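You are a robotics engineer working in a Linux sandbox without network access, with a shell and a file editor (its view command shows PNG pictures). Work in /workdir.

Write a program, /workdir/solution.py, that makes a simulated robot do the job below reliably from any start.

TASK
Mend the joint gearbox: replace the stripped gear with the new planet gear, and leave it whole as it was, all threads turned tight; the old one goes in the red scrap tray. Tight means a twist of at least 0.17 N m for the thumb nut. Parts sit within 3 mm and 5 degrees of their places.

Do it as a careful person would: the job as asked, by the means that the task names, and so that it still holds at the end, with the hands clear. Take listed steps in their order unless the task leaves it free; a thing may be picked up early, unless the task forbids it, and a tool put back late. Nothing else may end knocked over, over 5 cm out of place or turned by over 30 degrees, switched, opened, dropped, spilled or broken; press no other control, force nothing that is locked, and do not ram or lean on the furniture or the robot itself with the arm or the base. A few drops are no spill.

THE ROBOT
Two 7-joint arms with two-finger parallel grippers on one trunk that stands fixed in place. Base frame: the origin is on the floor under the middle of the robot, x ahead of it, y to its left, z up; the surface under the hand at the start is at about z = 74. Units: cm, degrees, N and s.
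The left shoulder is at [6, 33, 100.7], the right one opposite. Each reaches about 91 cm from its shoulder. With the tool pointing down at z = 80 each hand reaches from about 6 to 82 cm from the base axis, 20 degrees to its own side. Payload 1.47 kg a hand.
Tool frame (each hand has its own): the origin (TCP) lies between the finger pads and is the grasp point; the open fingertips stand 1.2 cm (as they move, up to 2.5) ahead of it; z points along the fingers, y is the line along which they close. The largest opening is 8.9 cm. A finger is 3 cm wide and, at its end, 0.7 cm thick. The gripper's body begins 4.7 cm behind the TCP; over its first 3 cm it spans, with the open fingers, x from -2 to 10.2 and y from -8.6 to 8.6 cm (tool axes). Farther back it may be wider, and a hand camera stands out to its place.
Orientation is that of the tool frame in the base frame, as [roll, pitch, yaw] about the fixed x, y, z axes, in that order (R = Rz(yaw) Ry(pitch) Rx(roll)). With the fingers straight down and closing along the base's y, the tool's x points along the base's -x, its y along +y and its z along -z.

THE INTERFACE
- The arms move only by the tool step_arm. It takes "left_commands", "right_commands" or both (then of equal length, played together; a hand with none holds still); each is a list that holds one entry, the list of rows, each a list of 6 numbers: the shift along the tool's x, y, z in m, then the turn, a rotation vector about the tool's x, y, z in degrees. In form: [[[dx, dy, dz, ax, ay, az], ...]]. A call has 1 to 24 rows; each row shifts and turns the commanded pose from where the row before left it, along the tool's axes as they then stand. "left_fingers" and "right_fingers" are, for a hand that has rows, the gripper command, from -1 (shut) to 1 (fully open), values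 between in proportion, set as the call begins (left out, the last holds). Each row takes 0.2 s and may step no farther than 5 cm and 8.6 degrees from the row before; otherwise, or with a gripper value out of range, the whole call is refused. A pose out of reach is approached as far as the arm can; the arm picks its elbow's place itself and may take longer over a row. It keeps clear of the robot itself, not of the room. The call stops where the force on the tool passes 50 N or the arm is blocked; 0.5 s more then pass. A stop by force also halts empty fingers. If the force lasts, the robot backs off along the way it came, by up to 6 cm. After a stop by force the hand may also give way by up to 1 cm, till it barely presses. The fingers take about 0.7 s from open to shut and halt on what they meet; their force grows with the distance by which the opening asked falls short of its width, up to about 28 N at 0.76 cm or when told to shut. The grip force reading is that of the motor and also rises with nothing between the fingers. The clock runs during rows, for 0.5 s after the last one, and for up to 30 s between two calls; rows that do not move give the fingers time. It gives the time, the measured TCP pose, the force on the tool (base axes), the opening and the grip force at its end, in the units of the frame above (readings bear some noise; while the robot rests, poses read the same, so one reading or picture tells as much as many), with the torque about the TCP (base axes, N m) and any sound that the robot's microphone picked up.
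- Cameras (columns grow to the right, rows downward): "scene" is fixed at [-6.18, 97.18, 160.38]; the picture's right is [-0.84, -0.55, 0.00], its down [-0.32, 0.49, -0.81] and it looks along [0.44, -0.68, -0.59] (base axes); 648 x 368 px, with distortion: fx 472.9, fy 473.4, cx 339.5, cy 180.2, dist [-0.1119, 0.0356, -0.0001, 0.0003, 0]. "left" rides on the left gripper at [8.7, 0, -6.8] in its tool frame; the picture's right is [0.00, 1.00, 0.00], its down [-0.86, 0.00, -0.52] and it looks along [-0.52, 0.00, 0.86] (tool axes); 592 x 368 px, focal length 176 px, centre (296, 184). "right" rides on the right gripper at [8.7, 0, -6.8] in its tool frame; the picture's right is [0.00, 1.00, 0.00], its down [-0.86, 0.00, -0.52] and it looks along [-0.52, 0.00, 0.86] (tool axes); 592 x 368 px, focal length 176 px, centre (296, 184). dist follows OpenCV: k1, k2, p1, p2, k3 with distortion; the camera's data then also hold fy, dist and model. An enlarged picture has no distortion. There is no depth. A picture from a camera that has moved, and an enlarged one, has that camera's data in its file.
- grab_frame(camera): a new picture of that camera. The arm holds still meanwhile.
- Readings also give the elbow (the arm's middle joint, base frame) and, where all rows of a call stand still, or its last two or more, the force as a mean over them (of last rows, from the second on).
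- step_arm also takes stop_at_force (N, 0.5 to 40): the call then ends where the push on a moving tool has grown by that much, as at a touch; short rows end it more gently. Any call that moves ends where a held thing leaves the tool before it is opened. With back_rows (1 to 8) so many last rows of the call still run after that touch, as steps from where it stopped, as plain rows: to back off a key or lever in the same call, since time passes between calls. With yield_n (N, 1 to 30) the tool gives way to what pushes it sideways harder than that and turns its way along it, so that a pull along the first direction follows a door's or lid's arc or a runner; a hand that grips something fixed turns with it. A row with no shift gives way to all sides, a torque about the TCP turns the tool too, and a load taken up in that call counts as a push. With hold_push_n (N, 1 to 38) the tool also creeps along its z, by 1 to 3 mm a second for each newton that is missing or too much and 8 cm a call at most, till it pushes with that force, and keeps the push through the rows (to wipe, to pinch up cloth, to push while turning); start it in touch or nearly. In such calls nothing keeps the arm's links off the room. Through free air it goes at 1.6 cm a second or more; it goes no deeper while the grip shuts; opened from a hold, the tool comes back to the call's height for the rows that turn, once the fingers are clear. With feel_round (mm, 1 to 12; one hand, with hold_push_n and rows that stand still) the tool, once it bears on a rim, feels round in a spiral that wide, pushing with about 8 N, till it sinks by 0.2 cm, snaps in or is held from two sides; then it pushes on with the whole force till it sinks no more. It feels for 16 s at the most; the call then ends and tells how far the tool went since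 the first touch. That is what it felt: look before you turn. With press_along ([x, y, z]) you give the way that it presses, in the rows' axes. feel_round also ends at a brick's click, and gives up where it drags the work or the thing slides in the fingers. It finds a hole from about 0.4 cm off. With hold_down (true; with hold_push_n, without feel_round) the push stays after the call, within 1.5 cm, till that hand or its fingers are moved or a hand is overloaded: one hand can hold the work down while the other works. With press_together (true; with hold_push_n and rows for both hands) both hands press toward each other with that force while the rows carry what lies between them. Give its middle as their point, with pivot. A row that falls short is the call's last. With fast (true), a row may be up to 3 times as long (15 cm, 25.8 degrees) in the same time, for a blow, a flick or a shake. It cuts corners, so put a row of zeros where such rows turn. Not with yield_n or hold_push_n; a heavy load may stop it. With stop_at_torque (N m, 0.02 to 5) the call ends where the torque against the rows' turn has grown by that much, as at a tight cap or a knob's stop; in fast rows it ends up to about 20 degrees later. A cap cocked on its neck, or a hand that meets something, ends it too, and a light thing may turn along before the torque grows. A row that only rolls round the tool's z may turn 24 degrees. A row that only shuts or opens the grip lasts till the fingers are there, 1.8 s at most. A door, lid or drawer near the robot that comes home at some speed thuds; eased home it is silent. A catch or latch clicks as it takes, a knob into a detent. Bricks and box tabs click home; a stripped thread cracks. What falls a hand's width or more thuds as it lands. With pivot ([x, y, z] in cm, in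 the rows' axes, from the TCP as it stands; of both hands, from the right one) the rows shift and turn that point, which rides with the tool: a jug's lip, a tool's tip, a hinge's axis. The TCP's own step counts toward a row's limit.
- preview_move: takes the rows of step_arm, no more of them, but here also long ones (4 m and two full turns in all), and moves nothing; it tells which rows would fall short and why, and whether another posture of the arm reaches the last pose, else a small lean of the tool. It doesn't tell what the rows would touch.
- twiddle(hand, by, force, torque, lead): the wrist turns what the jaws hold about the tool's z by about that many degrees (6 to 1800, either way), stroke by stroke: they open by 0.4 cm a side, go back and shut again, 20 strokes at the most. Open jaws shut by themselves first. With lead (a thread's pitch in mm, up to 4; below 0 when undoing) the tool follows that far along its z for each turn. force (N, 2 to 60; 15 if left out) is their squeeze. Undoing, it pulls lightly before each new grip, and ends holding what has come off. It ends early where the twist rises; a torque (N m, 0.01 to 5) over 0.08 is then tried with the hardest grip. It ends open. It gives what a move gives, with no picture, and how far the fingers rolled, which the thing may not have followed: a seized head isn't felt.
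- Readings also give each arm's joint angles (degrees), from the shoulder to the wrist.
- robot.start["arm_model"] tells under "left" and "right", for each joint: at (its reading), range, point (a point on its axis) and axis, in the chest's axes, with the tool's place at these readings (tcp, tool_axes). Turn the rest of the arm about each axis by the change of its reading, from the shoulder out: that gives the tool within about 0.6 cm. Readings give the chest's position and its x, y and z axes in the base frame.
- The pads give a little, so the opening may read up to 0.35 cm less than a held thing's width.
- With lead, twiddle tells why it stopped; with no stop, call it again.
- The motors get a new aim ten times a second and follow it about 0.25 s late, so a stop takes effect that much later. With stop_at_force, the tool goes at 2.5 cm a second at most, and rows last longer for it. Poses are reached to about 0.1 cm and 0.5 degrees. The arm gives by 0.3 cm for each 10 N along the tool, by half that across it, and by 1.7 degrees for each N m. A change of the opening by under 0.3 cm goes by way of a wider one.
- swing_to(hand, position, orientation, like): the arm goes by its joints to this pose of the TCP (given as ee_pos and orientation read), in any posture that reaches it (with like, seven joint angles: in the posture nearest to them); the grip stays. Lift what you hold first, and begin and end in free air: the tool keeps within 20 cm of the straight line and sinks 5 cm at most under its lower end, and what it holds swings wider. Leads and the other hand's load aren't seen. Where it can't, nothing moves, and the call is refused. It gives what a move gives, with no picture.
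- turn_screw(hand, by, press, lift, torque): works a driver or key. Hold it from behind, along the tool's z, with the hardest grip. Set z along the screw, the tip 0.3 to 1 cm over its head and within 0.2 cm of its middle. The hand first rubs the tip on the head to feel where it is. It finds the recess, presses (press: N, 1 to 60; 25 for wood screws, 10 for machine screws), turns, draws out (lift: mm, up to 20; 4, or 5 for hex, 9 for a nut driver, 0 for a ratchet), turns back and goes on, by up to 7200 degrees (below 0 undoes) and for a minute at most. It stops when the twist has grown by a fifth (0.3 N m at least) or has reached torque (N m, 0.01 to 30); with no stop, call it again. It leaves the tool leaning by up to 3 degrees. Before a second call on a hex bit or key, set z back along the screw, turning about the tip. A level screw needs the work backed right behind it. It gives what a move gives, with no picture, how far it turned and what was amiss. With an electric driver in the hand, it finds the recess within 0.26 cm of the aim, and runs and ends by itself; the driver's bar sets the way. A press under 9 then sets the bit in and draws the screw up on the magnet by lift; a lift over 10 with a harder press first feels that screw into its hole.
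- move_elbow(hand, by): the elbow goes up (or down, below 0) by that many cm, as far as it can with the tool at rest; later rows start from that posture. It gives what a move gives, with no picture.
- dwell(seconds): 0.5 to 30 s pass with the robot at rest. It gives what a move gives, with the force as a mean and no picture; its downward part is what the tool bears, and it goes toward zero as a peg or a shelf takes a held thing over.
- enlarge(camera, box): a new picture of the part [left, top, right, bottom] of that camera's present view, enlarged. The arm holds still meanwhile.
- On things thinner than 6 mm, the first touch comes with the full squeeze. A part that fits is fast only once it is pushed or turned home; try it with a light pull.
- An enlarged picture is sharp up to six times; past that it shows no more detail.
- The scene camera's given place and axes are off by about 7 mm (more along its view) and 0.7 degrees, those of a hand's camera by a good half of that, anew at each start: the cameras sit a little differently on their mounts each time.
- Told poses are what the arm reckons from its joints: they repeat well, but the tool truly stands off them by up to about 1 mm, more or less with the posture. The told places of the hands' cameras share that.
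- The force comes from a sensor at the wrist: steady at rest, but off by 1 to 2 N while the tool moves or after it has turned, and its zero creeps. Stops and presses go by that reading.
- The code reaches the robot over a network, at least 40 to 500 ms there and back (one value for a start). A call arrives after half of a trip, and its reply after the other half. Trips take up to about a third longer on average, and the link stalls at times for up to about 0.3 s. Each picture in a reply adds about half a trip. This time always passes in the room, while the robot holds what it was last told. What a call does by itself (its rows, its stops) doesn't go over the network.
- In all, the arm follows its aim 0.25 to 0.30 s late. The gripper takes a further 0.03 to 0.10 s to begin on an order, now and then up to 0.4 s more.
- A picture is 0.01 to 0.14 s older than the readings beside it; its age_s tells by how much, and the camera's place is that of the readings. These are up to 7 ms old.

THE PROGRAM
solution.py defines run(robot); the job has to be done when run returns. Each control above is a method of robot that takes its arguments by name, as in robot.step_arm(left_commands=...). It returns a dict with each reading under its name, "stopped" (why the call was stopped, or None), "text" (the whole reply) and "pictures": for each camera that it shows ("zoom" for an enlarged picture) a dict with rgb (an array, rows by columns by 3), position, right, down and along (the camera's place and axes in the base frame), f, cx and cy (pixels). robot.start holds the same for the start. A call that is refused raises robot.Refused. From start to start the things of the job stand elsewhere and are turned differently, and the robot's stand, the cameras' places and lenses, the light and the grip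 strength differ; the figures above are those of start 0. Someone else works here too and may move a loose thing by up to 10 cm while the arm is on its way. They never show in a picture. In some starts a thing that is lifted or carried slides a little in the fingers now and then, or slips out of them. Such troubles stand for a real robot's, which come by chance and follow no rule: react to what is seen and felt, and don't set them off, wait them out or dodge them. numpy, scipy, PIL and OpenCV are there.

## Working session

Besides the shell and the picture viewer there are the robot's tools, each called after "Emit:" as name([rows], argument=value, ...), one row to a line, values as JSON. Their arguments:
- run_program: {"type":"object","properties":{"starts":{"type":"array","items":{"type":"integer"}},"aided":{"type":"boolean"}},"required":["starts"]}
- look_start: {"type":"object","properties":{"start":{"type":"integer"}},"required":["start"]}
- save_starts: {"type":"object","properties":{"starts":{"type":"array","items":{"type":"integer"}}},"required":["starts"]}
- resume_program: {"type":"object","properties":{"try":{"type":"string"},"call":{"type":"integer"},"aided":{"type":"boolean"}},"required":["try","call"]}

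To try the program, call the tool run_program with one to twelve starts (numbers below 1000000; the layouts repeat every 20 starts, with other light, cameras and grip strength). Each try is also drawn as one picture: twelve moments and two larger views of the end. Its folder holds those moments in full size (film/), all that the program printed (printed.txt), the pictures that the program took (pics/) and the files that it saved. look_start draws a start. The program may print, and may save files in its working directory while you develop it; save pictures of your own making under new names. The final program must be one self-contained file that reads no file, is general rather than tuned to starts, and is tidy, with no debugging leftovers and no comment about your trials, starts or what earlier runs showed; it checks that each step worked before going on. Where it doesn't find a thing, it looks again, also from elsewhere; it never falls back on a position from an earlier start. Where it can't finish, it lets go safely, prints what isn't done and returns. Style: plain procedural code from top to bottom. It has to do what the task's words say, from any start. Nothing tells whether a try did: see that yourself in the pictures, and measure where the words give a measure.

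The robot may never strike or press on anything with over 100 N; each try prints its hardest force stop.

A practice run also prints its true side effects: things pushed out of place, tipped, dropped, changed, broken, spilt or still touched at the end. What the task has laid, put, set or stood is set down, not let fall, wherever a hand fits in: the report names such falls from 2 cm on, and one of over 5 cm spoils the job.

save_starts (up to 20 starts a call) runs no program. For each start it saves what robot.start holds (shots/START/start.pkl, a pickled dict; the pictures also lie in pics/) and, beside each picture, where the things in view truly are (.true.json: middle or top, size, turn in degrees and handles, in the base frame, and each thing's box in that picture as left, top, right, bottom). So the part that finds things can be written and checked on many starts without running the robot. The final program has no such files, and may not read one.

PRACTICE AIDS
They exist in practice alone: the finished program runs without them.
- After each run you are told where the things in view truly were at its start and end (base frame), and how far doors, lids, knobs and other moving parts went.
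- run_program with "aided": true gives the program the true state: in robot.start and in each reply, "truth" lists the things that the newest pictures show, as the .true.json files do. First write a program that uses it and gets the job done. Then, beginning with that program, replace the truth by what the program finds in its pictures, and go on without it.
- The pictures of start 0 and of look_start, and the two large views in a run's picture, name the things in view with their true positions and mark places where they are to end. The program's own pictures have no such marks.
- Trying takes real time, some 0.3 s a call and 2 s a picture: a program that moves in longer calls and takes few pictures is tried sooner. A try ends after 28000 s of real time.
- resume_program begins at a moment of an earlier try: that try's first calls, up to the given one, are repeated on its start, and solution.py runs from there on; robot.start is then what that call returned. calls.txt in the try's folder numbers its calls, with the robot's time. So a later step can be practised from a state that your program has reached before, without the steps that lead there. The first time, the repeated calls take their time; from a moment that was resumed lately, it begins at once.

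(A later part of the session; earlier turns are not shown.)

Emit:
run_program(starts=[100,101,102,103,104,105,106,107,108,109,110,111])

```text
start 100: the program ran to its end; ended at 1087 s after 482 calls; force stops 0; side effects: none; picture: runs/016_start100/film.png
truly, at the start (base frame, cm): joint motor middle [38.3, 16.9, 78.2], turned -92.0 degrees; ring gear middle [38.3, 16.9, 78.9], turned -2.0 degrees; sun gear middle [38.3, 16.9, 79.6], turned -92.0 degrees; planet gear middle [42.3, 16.7, 79.6], turned -2.0 degrees; planet gear middle [43.9, 1.0, 75.3], turned 56.0 degrees; planet gear middle [36.1, 13.4, 79.6], turned -122.0 degrees; keeper plate middle [39.3, 16.8, 81.9], turned -92.0 degrees; thumb nut middle [42.3, 16.7, 82.4], turned -92.0 degrees; thumb nut middle [36.4, 20.4, 82.4], turned -92.0 degrees; thumb nut middle [36.1, 13.4, 82.4], turned -92.0 degrees; stripped gear middle [36.4, 20.4, 79.6], turned 118.0 degrees; red scrap tray top [54.1, 11.7, 74.4], turned 91.0 degrees; scrap tray middle [54.1, 11.7, 75.5], turned 91.0 degrees; gearbox leaflet middle [73.2, 6.0, 87.3], turned -94.0 degrees; orange plug middle [39.4, -26.9, 74.7], turned 0.0 degrees; red plug middle [33.2, -26.9, 74.7], turned 0.0 degrees
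truly, at the end (base frame, cm): joint motor middle [38.3, 16.8, 78.2], turned -92.0 degrees; ring gear middle [38.3, 16.8, 78.9], turned -2.0 degrees; sun gear middle [38.3, 16.8, 79.6], turned -92.0 degrees; planet gear middle [42.4, 16.7, 79.6], turned -2.0 degrees; planet gear middle [36.5, 20.4, 79.6], turned 46.0 degrees; planet gear middle [36.2, 13.4, 79.6], turned -122.0 degrees; keeper plate middle [39.3, 16.8, 81.9], turned -91.0 degrees; thumb nut middle [42.4, 16.7, 82.5], turned -1.0 degrees; thumb nut middle [36.4, 20.4, 82.5], turned 172.0 degrees; thumb nut middle [36.2, 13.4, 82.4], turned 21.0 degrees; stripped gear middle [54.2, 11.6, 75.7], turned 98.0 degrees; red scrap tray top [54.1, 11.7, 74.4], turned 91.0 degrees; red plug middle [33.2, -26.9, 74.7], turned 0.0 degrees; black plug middle [27.0, -26.9, 74.6], turned 0.0 degrees; orange plug middle [39.4, -26.9, 74.7], turned 0.0 degrees
Trying to put on the keeper plate: the keeper plate does not sit straight in the fingers.
Trying to put on the second thumb nut: the fingers did not close on the second thumb nut.
The gearbox is mended.

start 101: the program ran to its end; ended at 1002 s after 426 calls; force stops 0; side effects: none; picture: runs/016_start101/film.png
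truly, at the start (base frame, cm): joint motor middle [36.5, -3.5, 78.2], turned -81.0 degrees; ring gear middle [36.5, -3.5, 78.9], turned 9.0 degrees; sun gear middle [36.5, -3.5, 79.6], turned -81.0 degrees; planet gear middle [40.5, -2.9, 79.6], turned 9.0 degrees; planet gear middle [50.7, -22.7, 75.3], turned -2.0 degrees; planet gear middle [35.0, -7.3, 79.6], turned -111.0 degrees; keeper plate middle [37.5, -3.3, 81.9], turned -81.0 degrees; thumb nut middle [40.5, -2.9, 82.4], turned -81.0 degrees; thumb nut middle [34.0, -0.3, 82.4], turned -81.0 degrees; thumb nut middle [35.0, -7.2, 82.4], turned -81.0 degrees; stripped gear middle [34.0, -0.4, 79.6], turned 129.0 degrees; red scrap tray top [46.5, 15.5, 74.4], turned -90.0 degrees; scrap tray middle [46.5, 15.5, 75.5], turned -90.0 degrees; orange plug middle [39.4, -36.9, 74.7], turned 0.0 degrees; red plug middle [33.2, -36.9, 74.7], turned 0.0 degrees; black plug middle [27.0, -36.9, 74.6], turned 0.0 degrees
truly, at the end (base frame, cm): joint motor middle [36.4, -3.5, 78.2], turned -81.0 degrees; ring gear middle [36.4, -3.5, 78.9], turned 9.0 degrees; sun gear middle [36.4, -3.6, 79.6], turned -81.0 degrees; planet gear middle [40.4, -2.9, 79.6], turned 9.0 degrees; planet gear middle [33.9, -0.4, 79.6], turned 33.0 degrees; planet gear middle [34.9, -7.3, 79.6], turned -111.0 degrees; keeper plate middle [37.5, -3.4, 81.9], turned -81.0 degrees; thumb nut middle [40.4, -2.9, 82.4], turned 10.0 degrees; thumb nut middle [33.9, -0.4, 82.4], turned -170.0 degrees; thumb nut middle [35.0, -7.3, 82.4], turned 120.0 degrees; stripped gear middle [46.7, 15.3, 75.7], turned 128.0 degrees; red scrap tray top [46.5, 15.5, 74.4], turned -90.0 degrees; red plug middle [33.2, -36.9, 74.7], turned 0.0 degrees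; black plug middle [27.0, -36.9, 74.6], turned 0.0 degrees; orange plug middle [39.4, -36.9, 74.7], turned 0.0 degrees
The gearbox is mended.

start 102: the program ran to its end; ended at 1051 s after 444 calls; force stops 0; side effects: none; picture: runs/016_start102/film.png
truly, at the start (base frame, cm): joint motor middle [44.7, 2.2, 78.2], turned -107.0 degrees; ring gear middle [44.7, 2.2, 78.9], turned -17.0 degrees; sun gear middle [44.7, 2.2, 79.6], turned -107.0 degrees; planet gear middle [48.6, 1.0, 79.6], turned -17.0 degrees; planet gear middle [27.3, -10.0, 75.3], turned -16.0 degrees; planet gear middle [41.7, -0.5, 79.6], turned -137.0 degrees; keeper plate middle [45.7, 1.9, 81.9], turned -107.0 degrees; thumb nut middle [48.5, 1.0, 82.4], turned -107.0 degrees; thumb nut middle [43.8, 6.2, 82.4], turned -107.0 degrees; thumb nut middle [41.7, -0.5, 82.4], turned -107.0 degrees; stripped gear middle [43.8, 6.1, 79.6], turned 103.0 degrees; red scrap tray top [46.5, 20.5, 74.4], turned -90.0 degrees; scrap tray middle [46.5, 20.5, 75.5], turned -90.0 degrees; orange plug middle [39.4, -31.9, 74.7], turned 0.0 degrees; red plug middle [33.2, -31.9, 74.7], turned 0.0 degrees; black plug middle [27.0, -31.9, 74.6], turned 0.0 degrees
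truly, at the end (base frame, cm): joint motor middle [44.6, 2.2, 78.2], turned -107.0 degrees; ring gear middle [44.6, 2.2, 78.9], turned -17.0 degrees; sun gear middle [44.6, 2.2, 79.6], turned -107.0 degrees; planet gear middle [48.5, 1.0, 79.6], turned -17.0 degrees; planet gear middle [43.8, 6.1, 79.6], turned -17.0 degrees; planet gear middle [41.6, -0.6, 79.6], turned -137.0 degrees; keeper plate middle [45.7, 1.9, 81.9], turned -107.0 degrees; thumb nut middle [48.5, 1.0, 82.5], turned -165.0 degrees; thumb nut middle [43.7, 6.1, 82.5], turned -133.0 degrees; thumb nut middle [41.7, -0.6, 82.5], turned -143.0 degrees; stripped gear middle [46.5, 20.5, 75.7], turned 103.0 degrees; red scrap tray top [46.5, 20.5, 74.4], turned -90.0 degrees; red plug middle [33.2, -31.9, 74.7], turned 0.0 degrees; black plug middle [27.0, -31.9, 74.6], turned 0.0 degrees; orange plug middle [39.4, -31.9, 74.7], turned 0.0 degrees
The gearbox is mended.

start 103: the program ran to its end; ended at 1048 s after 450 calls; force stops 0; side effects: none; picture: runs/016_start103/film.png
truly, at the start (base frame, cm): joint motor middle [50.2, -4.7, 78.2], turned -62.0 degrees; ring gear middle [50.2, -4.7, 78.9], turned 28.0 degrees; sun gear middle [50.2, -4.7, 79.6], turned -62.0 degrees; planet gear middle [53.8, -2.7, 79.6], turned 28.0 degrees; planet gear middle [48.7, -26.8, 75.3], turned 119.0 degrees; planet gear middle [50.1, -8.7, 79.6], turned -92.0 degrees; keeper plate middle [51.1, -4.2, 81.9], turned -62.0 degrees; thumb nut middle [53.8, -2.7, 82.4], turned -62.0 degrees; thumb nut middle [46.8, -2.5, 82.4], turned -62.0 degrees; thumb nut middle [50.1, -8.7, 82.4], turned -62.0 degrees; stripped gear middle [46.8, -2.6, 79.6], turned 148.0 degrees;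 red scrap tray top [51.5, 15.5, 74.4], turned -90.0 degrees; scrap tray middle [51.5, 15.5, 75.5], turned -90.0 degrees; black plug middle [32.0, -36.9, 74.6], turned 0.0 degrees; red plug middle [38.2, -36.9, 74.7], turned 0.0 degrees; orange plug middle [44.4, -36.9, 74.7], turned 0.0 degrees
truly, at the end (base frame, cm): joint motor middle [50.2, -4.7, 78.2], turned -62.0 degrees; ring gear middle [50.2, -4.7, 78.9], turned 28.0 degrees; sun gear middle [50.2, -4.7, 79.6], turned -62.0 degrees; planet gear middle [53.8, -2.7, 79.6], turned 28.0 degrees; planet gear middle [46.8, -2.5, 79.6], turned 125.0 degrees; planet gear middle [50.0, -8.7, 79.6], turned -92.0 degrees; keeper plate middle [51.1, -4.2, 81.9], turned -62.0 degrees; thumb nut middle [53.7, -2.8, 82.5], turned -17.0 degrees; thumb nut middle [46.7, -2.5, 82.5], turned -97.0 degrees; thumb nut middle [50.0, -8.7, 82.4], turned -168.0 degrees; stripped gear middle [51.7, 15.6, 75.7], turned 178.0 degrees; red scrap tray top [51.5, 15.5, 74.4], turned -90.0 degrees; black plug middle [32.0, -36.9, 74.6], turned 0.0 degrees; red plug middle [38.2, -36.9, 74.7], turned 0.0 degrees; orange plug middle [44.4, -36.9, 74.7], turned 0.0 degrees
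The gearbox is mended.

start 104: the program ran to its end; ended at 957 s after 454 calls; force stops 0; side effects: none; picture: runs/016_start104/film.png
truly, at the start (base frame, cm): joint motor middle [41.2, -14.7, 78.2], turned -106.0 degrees; ring gear middle [41.2, -14.7, 78.9], turned -16.0 degrees; sun gear middle [41.2, -14.7, 79.6], turned -106.0 degrees; planet gear middle [45.1, -15.8, 79.6], turned -16.0 degrees; planet gear middle [56.3, -7.3, 75.3], turned -73.0 degrees; planet gear middle [38.2, -17.5, 79.6], turned -136.0 degrees; keeper plate middle [42.2, -15.0, 81.9], turned -106.0 degrees; thumb nut middle [45.1, -15.8, 82.4], turned -106.0 degrees; thumb nut middle [40.2, -10.8, 82.4], turned -106.0 degrees; thumb nut middle [38.3, -17.5, 82.4], turned -106.0 degrees; stripped gear middle [40.2, -10.9, 79.6], turned 104.0 degrees; red scrap tray top [56.5, 10.5, 74.4], turned -90.0 degrees; black plug middle [37.0, -41.9, 74.6], turned 0.0 degrees; red plug middle [43.2, -41.9, 74.7], turned 0.0 degrees; orange plug middle [49.4, -41.9, 74.7], turned 0.0 degrees; scrap tray middle [56.5, 10.5, 75.5], turned -90.0 degrees
truly, at the end (base frame, cm): joint motor middle [41.1, -14.8, 78.2], turned -105.0 degrees; ring gear middle [41.1, -14.7, 78.9], turned -15.0 degrees; sun gear middle [41.1, -14.7, 79.6], turned -105.0 degrees; planet gear middle [45.0, -15.8, 79.6], turned -15.0 degrees; planet gear middle [40.1, -10.8, 79.6], turned -135.0 degrees; planet gear middle [38.2, -17.6, 79.6], turned -135.0 degrees; keeper plate middle [42.2, -15.0, 81.9], turned -105.0 degrees; thumb nut middle [45.0, -15.8, 82.5], turned -164.0 degrees; thumb nut middle [40.1, -10.8, 82.5], turned -143.0 degrees; thumb nut middle [38.2, -17.6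, 82.5], turned -121.0 degrees; stripped gear middle [56.7, 10.4, 75.7], turned 134.0 degrees; red scrap tray top [56.5, 10.5, 74.4], turned -90.0 degrees; black plug middle [37.0, -41.9, 74.6], turned 0.0 degrees; red plug middle [43.2, -41.9, 74.7], turned 0.0 degrees; orange plug middle [49.4, -41.9, 74.7], turned 0.0 degrees
The gearbox is mended.

start 105: the program ran to its end; ended at 972 s after 451 calls; force stops 0; side effects: none; picture: runs/016_start105/film.png
truly, at the start (base frame, cm): joint motor middle [50.7, -9.2, 78.2], turned -80.0 degrees; ring gear middle [50.7, -9.2, 78.9], turned 10.0 degrees; sun gear middle [50.7, -9.2, 79.6], turned -80.0 degrees; planet gear middle [54.7, -8.5, 79.6], turned 10.0 degrees; planet gear middle [40.5, -28.1, 75.3], turned 144.0 degrees; planet gear middle [49.3, -13.0, 79.6], turned -110.0 degrees; keeper plate middle [51.8, -9.0, 81.9], turned -80.0 degrees; thumb nut middle [54.7, -8.5, 82.4], turned -80.0 degrees; thumb nut middle [48.1, -6.1, 82.4], turned -80.0 degrees; thumb nut middle [49.3, -13.0, 82.4], turned -80.0 degrees; stripped gear middle [48.2, -6.1, 79.6], turned 130.0 degrees; red scrap tray top [56.5, 10.5, 74.4], turned -90.0 degrees; red plug middle [43.2, -41.9, 74.7], turned 0.0 degrees; black plug middle [37.0, -41.9, 74.6], turned 0.0 degrees; orange plug middle [49.4, -41.9, 74.7], turned 0.0 degrees; scrap tray middle [56.5, 10.5, 75.5], turned -90.0 degrees
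truly, at the end (base frame, cm): joint motor middle [50.8, -9.2, 78.2], turned -80.0 degrees; ring gear middle [50.8, -9.2, 78.9], turned 10.0 degrees; sun gear middle [50.7, -9.2, 79.6], turned -80.0 degrees; planet gear middle [54.8, -8.5, 79.6], turned 10.0 degrees; planet gear middle [48.1, -6.1, 79.6], turned 177.0 degrees; planet gear middle [49.4, -13.0, 79.6], turned -110.0 degrees; keeper plate middle [51.8, -9.1, 81.9], turned -81.0 degrees; thumb nut middle [54.8, -8.5, 82.5], turned -130.0 degrees; thumb nut middle [48.2, -6.1, 82.5], turned -119.0 degrees; thumb nut middle [49.4, -13.0, 82.4], turned -143.0 degrees; stripped gear middle [56.5, 10.3, 75.7], turned 130.0 degrees; red scrap tray top [56.5, 10.5, 74.4], turned -90.0 degrees; black plug middle [37.0, -41.9, 74.6], turned 0.0 degrees; red plug middle [43.2, -41.9, 74.7], turned 0.0 degrees; orange plug middle [49.4, -41.9, 74.7], turned 0.0 degrees
The gearbox is mended.

start 106: the program ran to its end; ended at 952 s after 450 calls; force stops 0; side effects: none; picture: runs/016_start106/film.png
truly, at the start (base frame, cm): joint motor middle [55.9, -11.6, 78.2], turned -86.0 degrees; ring gear middle [55.9, -11.6, 78.9], turned 4.0 degrees; sun gear middle [55.9, -11.6, 79.6], turned -86.0 degrees; planet gear middle [60.0, -11.3, 79.6], turned 4.0 degrees; planet gear middle [56.8, -29.7, 75.3], turned 124.0 degrees; planet gear middle [54.2, -15.3, 79.6], turned -116.0 degrees; keeper plate middle [57.0, -11.5, 81.9], turned -86.0 degrees; thumb nut middle [60.0, -11.3, 82.4], turned -86.0 degrees; thumb nut middle [53.6, -8.3, 82.4], turned -86.0 degrees; thumb nut middle [54.2, -15.3, 82.4], turned -86.0 degrees; stripped gear middle [53.7, -8.3, 79.6], turned 124.0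 degrees; red scrap tray top [61.5, 10.5, 74.4], turned -90.0 degrees; black plug middle [42.0, -41.9, 74.6], turned 0.0 degrees; red plug middle [48.2, -41.9, 74.7], turned 0.0 degrees; orange plug middle [54.4, -41.9, 74.7], turned 0.0 degrees; scrap tray middle [61.5, 10.5, 75.5], turned -90.0 degrees
truly, at the end (base frame, cm): joint motor middle [55.9, -11.6, 78.2], turned -86.0 degrees; ring gear middle [55.9, -11.6, 78.9], turned 4.0 degrees; sun gear middle [55.9, -11.6, 79.6], turned -86.0 degrees; planet gear middle [59.9, -11.3, 79.6], turned 4.0 degrees; planet gear middle [53.6, -8.3, 79.6], turned 125.0 degrees; planet gear middle [54.1, -15.3, 79.6], turned -116.0 degrees; keeper plate middle [57.0, -11.5, 81.9], turned -86.0 degrees; thumb nut middle [59.9, -11.3, 82.5], turned -158.0 degrees; thumb nut middle [53.6, -8.3, 82.5], turned -143.0 degrees; thumb nut middle [54.1, -15.3, 82.5], turned -66.0 degrees; stripped gear middle [61.7, 10.6, 75.7], turned 152.0 degrees; red scrap tray top [61.5, 10.5, 74.4], turned -90.0 degrees; black plug middle [42.0, -41.9, 74.6], turned 0.0 degrees; red plug middle [48.2, -41.9, 74.7], turned 0.0 degrees; orange plug middle [54.4, -41.9, 74.7], turned 0.0 degrees
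The gearbox is mended.

start 107: the program ran to its end; ended at 977 s after 429 calls; force stops 0; side effects: none; picture: runs/016_start107/film.png
truly, at the start (base frame, cm): joint motor middle [36.7, -10.0, 78.2], turned -132.0 degrees; ring gear middle [36.7, -10.0, 78.9], turned -42.0 degrees; sun gear middle [36.7, -10.0, 79.6], turned -132.0 degrees; planet gear middle [39.7, -12.7, 79.6], turned -42.0 degrees; planet gear middle [60.1, -15.6, 75.3], turned -107.0 degrees; planet gear middle [32.8, -11.3, 79.6], turned -162.0 degrees; keeper plate middle [37.5, -10.7, 81.9], turned -132.0 degrees; thumb nut middle [39.7, -12.7, 82.4], turned -132.0 degrees; thumb nut middle [37.6, -6.1, 82.4], turned -132.0 degrees; thumb nut middle [32.9, -11.3, 82.4], turned -132.0 degrees; stripped gear middle [37.6, -6.1, 79.6], turned 78.0 degrees; red scrap tray top [46.5, 10.5, 74.4], turned -90.0 degrees; scrap tray middle [46.5, 10.5, 75.5], turned -90.0 degrees; orange plug middle [39.4, -41.9, 74.7], turned 0.0 degrees; red plug middle [33.2, -41.9, 74.7], turned 0.0 degrees; gearbox leaflet middle [76.2, -4.8, 87.3], turned -89.0 degrees
truly, at the end (base frame, cm): joint motor middle [36.6, -10.0, 78.2], turned -132.0 degrees; ring gear middle [36.7, -10.0, 78.9], turned -42.0 degrees; sun gear middle [36.6, -10.0, 79.6], turned -132.0 degrees; planet gear middle [39.7, -12.8, 79.6], turned -42.0 degrees; planet gear middle [37.5, -6.1, 79.6], turned -67.0 degrees; planet gear middle [32.8, -11.3, 79.6], turned -162.0 degrees; keeper plate middle [37.5, -10.7, 81.9], turned -132.0 degrees; thumb nut middle [39.7, -12.7, 82.5], turned 122.0 degrees; thumb nut middle [37.5, -6.1, 82.5], turned -72.0 degrees; thumb nut middle [32.8, -11.3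, 82.5], turned 155.0 degrees; stripped gear middle [46.5, 10.4, 75.7], turned 78.0 degrees; red scrap tray top [46.5, 10.5, 74.4], turned -90.0 degrees; red plug middle [33.2, -41.9, 74.7], turned 0.0 degrees; black plug middle [27.0, -41.9, 74.6], turned 0.0 degrees; orange plug middle [39.4, -41.9, 74.7], turned 0.0 degrees
The gearbox is mended.

start 108: the program ran to its end; ended at 1020 s after 468 calls; force stops 0; side effects: none; picture: runs/016_start108/film.png
truly, at the start (base frame, cm): joint motor middle [51.6, -14.5, 78.2], turned -98.0 degrees; ring gear middle [51.6, -14.5, 78.9], turned -8.0 degrees; sun gear middle [51.6, -14.5, 79.6], turned -98.0 degrees; planet gear middle [55.6, -15.1, 79.6], turned -8.0 degrees; planet gear middle [32.8, -19.3, 75.3], turned 140.0 degrees; planet gear middle [49.1, -17.8, 79.6], turned -128.0 degrees; keeper plate middle [52.6, -14.7, 81.9], turned -98.0 degrees; thumb nut middle [55.6, -15.1, 82.4], turned -98.0 degrees; thumb nut middle [50.0, -10.8, 82.4], turned -98.0 degrees; thumb nut middle [49.1, -17.7, 82.4], turned -98.0 degrees; stripped gear middle [50.1, -10.9, 79.6], turned 112.0 degrees; red scrap tray top [31.4, -4.9, 74.4], turned -44.0 degrees; scrap tray middle [31.4, -4.9, 75.5], turned -44.0 degrees; gearbox leaflet middle [73.9, -6.3, 87.3], turned -92.0 degrees; orange plug middle [39.4, -41.9, 74.7], turned 0.0 degrees; red plug middle [33.2, -41.9, 74.7], turned 0.0 degrees
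truly, at the end (base frame, cm): joint motor middle [51.5, -14.5, 78.2], turned -98.0 degrees; ring gear middle [51.5, -14.5, 78.9], turned -8.0 degrees; sun gear middle [51.5, -14.5, 79.6], turned -98.0 degrees; planet gear middle [55.5, -15.1, 79.6], turned -8.0 degrees; planet gear middle [50.0, -10.8, 79.6], turned 137.0 degrees; planet gear middle [49.0, -17.8, 79.6], turned -128.0 degrees; keeper plate middle [52.6, -14.6, 81.9], turned -98.0 degrees; thumb nut middle [55.5, -15.1, 82.5], turned -64.0 degrees; thumb nut middle [50.0, -10.8, 82.5], turned -141.0 degrees; thumb nut middle [49.0, -17.7, 82.5], turned -64.0 degrees; stripped gear middle [31.4, -4.9, 75.7], turned 142.0 degrees; red scrap tray top [31.4, -4.9, 74.4], turned -44.0 degrees; red plug middle [33.2, -41.9, 74.7], turned 0.0 degrees; black plug middle [27.0, -41.9, 74.6], turned 0.0 degrees; orange plug middle [39.4, -41.9, 74.7], turned 0.0 degrees
Trying to put on the first thumb nut: the first thumb nut slipped out of the fingers.
Trying to put on the third thumb nut: the fingers did not close on the third thumb nut.
The gearbox is mended.

start 109: the program ran to its end; ended at 1139 s after 507 calls; force stops 0; side effects: none; picture: runs/016_start109/film.png
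truly, at the start (base frame, cm): joint motor middle [30.1, -5.6, 78.2], turned -84.0 degrees; ring gear middle [30.1, -5.6, 78.9], turned 6.0 degrees; sun gear middle [30.1, -5.6, 79.6], turned -84.0 degrees; planet gear middle [34.1, -5.2, 79.6], turned 6.0 degrees; planet gear middle [50.8, -8.2, 75.3], turned -137.0 degrees; planet gear middle [28.5, -9.4, 79.6], turned -114.0 degrees; keeper plate middle [31.1, -5.5, 81.9], turned -84.0 degrees; thumb nut middle [34.1, -5.2, 82.4], turned -84.0 degrees; thumb nut middle [27.7, -2.4, 82.4], turned -84.0 degrees; thumb nut middle [28.5, -9.4, 82.4], turned -84.0 degrees; stripped gear middle [27.7, -2.4, 79.6], turned 126.0 degrees; red scrap tray top [46.5, 5.5, 74.4], turned -90.0 degrees; scrap tray middle [46.5, 5.5, 75.5], turned -90.0 degrees; gearbox leaflet middle [72.4, -11.2, 87.3], turned -78.0 degrees; orange plug middle [39.4, -46.9, 74.7], turned 0.0 degrees; red plug middle [33.2, -46.9, 74.7], turned 0.0 degrees
truly, at the end (base frame, cm): joint motor middle [30.0, -5.7, 78.2], turned -83.0 degrees; ring gear middle [30.0, -5.7, 78.9], turned 7.0 degrees; sun gear middle [30.0, -5.7, 79.6], turned -83.0 degrees; planet gear middle [34.1, -5.2, 79.6], turned 7.0 degrees; planet gear middle [27.6, -2.4, 79.6], turned -113.0 degrees; planet gear middle [28.4, -9.4, 79.6], turned -113.0 degrees; keeper plate middle [31.1, -5.5, 81.9], turned -83.0 degrees; thumb nut middle [34.1, -5.2, 82.5], turned -6.0 degrees; thumb nut middle [27.6, -2.4, 82.5], turned -4.0 degrees; thumb nut middle [28.4, -9.4, 82.5], turned -100.0 degrees; stripped gear middle [46.3, 5.4, 75.7], turned 126.0 degrees; red scrap tray top [46.5, 5.5, 74.4], turned -90.0 degrees; red plug middle [33.2, -46.9, 74.7], turned 0.0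 degrees; black plug middle [27.0, -46.9, 74.6], turned 0.0 degrees; orange plug middle [39.4, -46.9, 74.7], turned 0.0 degrees
Trying to take off the first thumb nut: the first thumb nut slipped out of the fingers.
The gearbox is mended.

start 110: the program ran to its end; ended at 1050 s after 442 calls; force stops 0; side effects: none; picture: runs/016_start110/film.png
truly, at the start (base frame, cm): joint motor middle [38.2, -15.3, 78.2], turned -64.0 degrees; ring gear middle [38.2, -15.3, 78.9], turned 26.0 degrees; sun gear middle [38.2, -15.3, 79.6], turned -64.0 degrees; planet gear middle [41.8, -13.5, 79.6], turned 26.0 degrees; planet gear middle [56.0, -24.7, 75.3], turned -120.0 degrees; planet gear middle [37.9, -19.4, 79.6], turned -94.0 degrees; keeper plate middle [39.1, -14.9, 81.9], turned -64.0 degrees; thumb nut middle [41.8, -13.6, 82.4], turned -64.0 degrees; thumb nut middle [34.8, -13.1, 82.4], turned -64.0 degrees; thumb nut middle [37.9, -19.4, 82.4], turned -64.0 degrees; stripped gear middle [34.9, -13.1, 79.6], turned 146.0 degrees; red scrap tray top [51.5, 5.5, 74.4], turned -90.0 degrees; scrap tray middle [51.5, 5.5, 75.5], turned -90.0 degrees; orange plug middle [44.4, -46.9, 74.7], turned 0.0 degrees; red plug middle [38.2, -46.9, 74.7], turned 0.0 degrees; black plug middle [32.0, -46.9, 74.6], turned 0.0 degrees
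truly, at the end (base frame, cm): joint motor middle [38.2, -15.4, 78.2], turned -64.0 degrees; ring gear middle [38.2, -15.4, 78.9], turned 26.0 degrees; sun gear middle [38.2, -15.4, 79.6], turned -64.0 degrees; planet gear middle [41.8, -13.6, 79.6], turned 26.0 degrees; planet gear middle [34.8, -13.2, 79.6], turned -93.0 degrees; planet gear middle [37.9, -19.5, 79.6], turned -94.0 degrees; keeper plate middle [39.1, -15.0, 81.9], turned -64.0 degrees; thumb nut middle [41.8, -13.6, 82.4], turned 30.0 degrees; thumb nut middle [34.8, -13.2, 82.4], turned 114.0 degrees; thumb nut middle [37.9, -19.5, 82.4], turned 6.0 degrees; stripped gear middle [51.5, 5.6, 75.7], turned 146.0 degrees; red scrap tray top [51.5, 5.5, 74.4], turned -90.0 degrees; black plug middle [32.0, -46.9, 74.6], turned 0.0 degrees; red plug middle [38.2, -46.9, 74.7], turned 0.0 degrees; orange plug middle [44.4, -46.9, 74.7], turned 0.0 degrees
Trying to put on the first thumb nut: the fingers did not close on the first thumb nut.
The gearbox is mended.

start 111: the program ran to its end; ended at 987 s after 455 calls; force stops 0; side effects: none; picture: runs/016_start111/film.png
truly, at the start (base frame, cm): joint motor middle [45.0, 5.6, 78.2], turned -90.0 degrees; ring gear middle [45.0, 5.6, 78.9], turned 0.0 degrees; sun gear middle [45.0, 5.6, 79.6], turned -90.0 degrees; planet gear middle [49.0, 5.6, 79.6], turned 0.0 degrees; planet gear middle [60.3, 0.7, 75.3], turned -162.0 degrees; planet gear middle [43.0, 2.0, 79.6], turned -120.0 degrees; keeper plate middle [46.0, 5.6, 81.9], turned -90.0 degrees; thumb nut middle [49.0, 5.6, 82.4], turned -90.0 degrees; thumb nut middle [42.9, 9.1, 82.4], turned -90.0 degrees; thumb nut middle [43.0, 2.0, 82.4], turned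 -90.0 degrees; stripped gear middle [42.9, 9.0, 79.6], turned 120.0 degrees; red scrap tray top [51.5, 25.5, 74.4], turned -90.0 degrees; orange plug middle [44.4, -26.9, 74.7], turned 0.0 degrees; red plug middle [38.2, -26.9, 74.7], turned 0.0 degrees; black plug middle [32.0, -26.9, 74.6], turned 0.0 degrees; scrap tray middle [51.5, 25.5, 75.5], turned -90.0 degrees
truly, at the end (base frame, cm): joint motor middle [44.9, 5.6, 78.2], turned -89.0 degrees; ring gear middle [44.9, 5.6, 78.9], turned 1.0 degrees; sun gear middle [44.9, 5.6, 79.6], turned -89.0 degrees; planet gear middle [48.9, 5.7, 79.6], turned 1.0 degrees; planet gear middle [42.8, 9.1, 79.6], turned -119.0 degrees; planet gear middle [42.9, 2.1, 79.6], turned -119.0 degrees; keeper plate middle [45.9, 5.6, 81.9], turned -89.0 degrees; thumb nut middle [48.9, 5.7, 82.4], turned -127.0 degrees; thumb nut middle [42.8, 9.1, 82.4], turned -9.0 degrees; thumb nut middle [42.9, 2.1, 82.4], turned 19.0 degrees; stripped gear middle [51.5, 25.5, 75.7], turned 121.0 degrees; red scrap tray top [51.5, 25.5, 74.4], turned -90.0 degrees; black plug middle [32.0, -26.9, 74.6], turned 0.0 degrees; red plug middle [38.2, -26.9, 74.7], turned 0.0 degrees; orange plug middle [44.4, -26.9, 74.7], turned 0.0 degrees
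Trying to take off the first thumb nut: the first thumb nut slipped out of the fingers.
Trying to take off the keeper plate: the keeper plate slipped out of the fingers.
The gearbox is mended.
```

View /workdir/runs/016_start111/film.png

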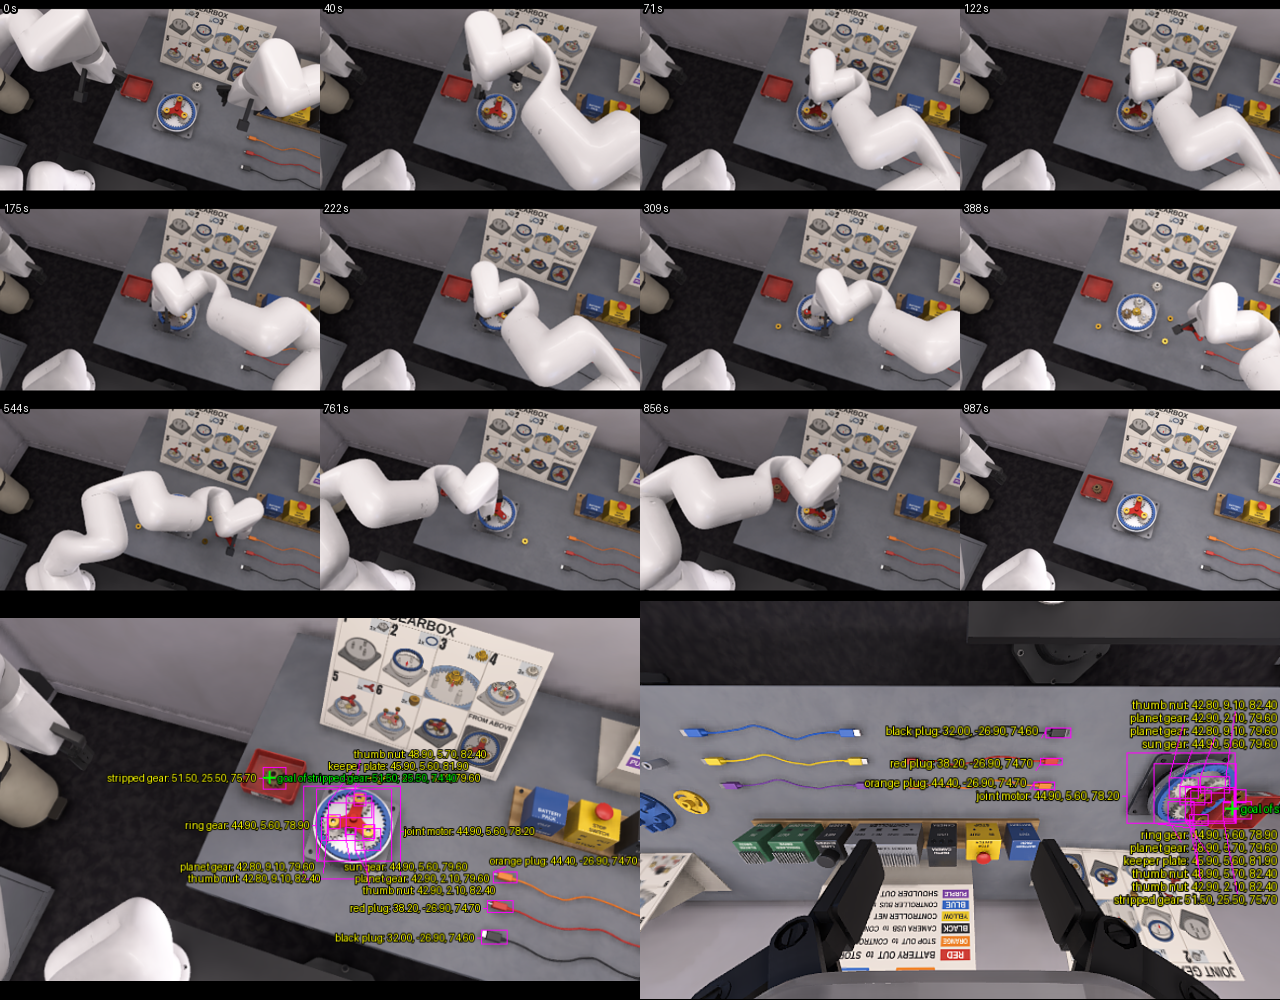

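```bash
cd /workdir; grep -m2 twiddle runs/016_start111/calls.txt | cut -c1-300; for s in 100 101 102 103 104 105 106 107 108 109 110 111; do echo -n "$s:$(grep -c twiddle runs/016_start$s/calls.txt) "; done; ls runs/016_start111/pics | tail -8; df -h /workdir | tail -1; du -sh runs
```

```text
334 684.6 s twiddle
386 813.0 s twiddle
100:3 101:3 102:3 103:3 104:4 105:3 106:3 107:3 108:3 109:3 110:3 111:3 497_zoom.json
497_zoom.png
499_zoom.json
499_zoom.png
503_left.json
503_left.png
504_zoom.json
504_zoom.png
/dev/vda        252G   11G   71G  14% /
9.5G	runs
```

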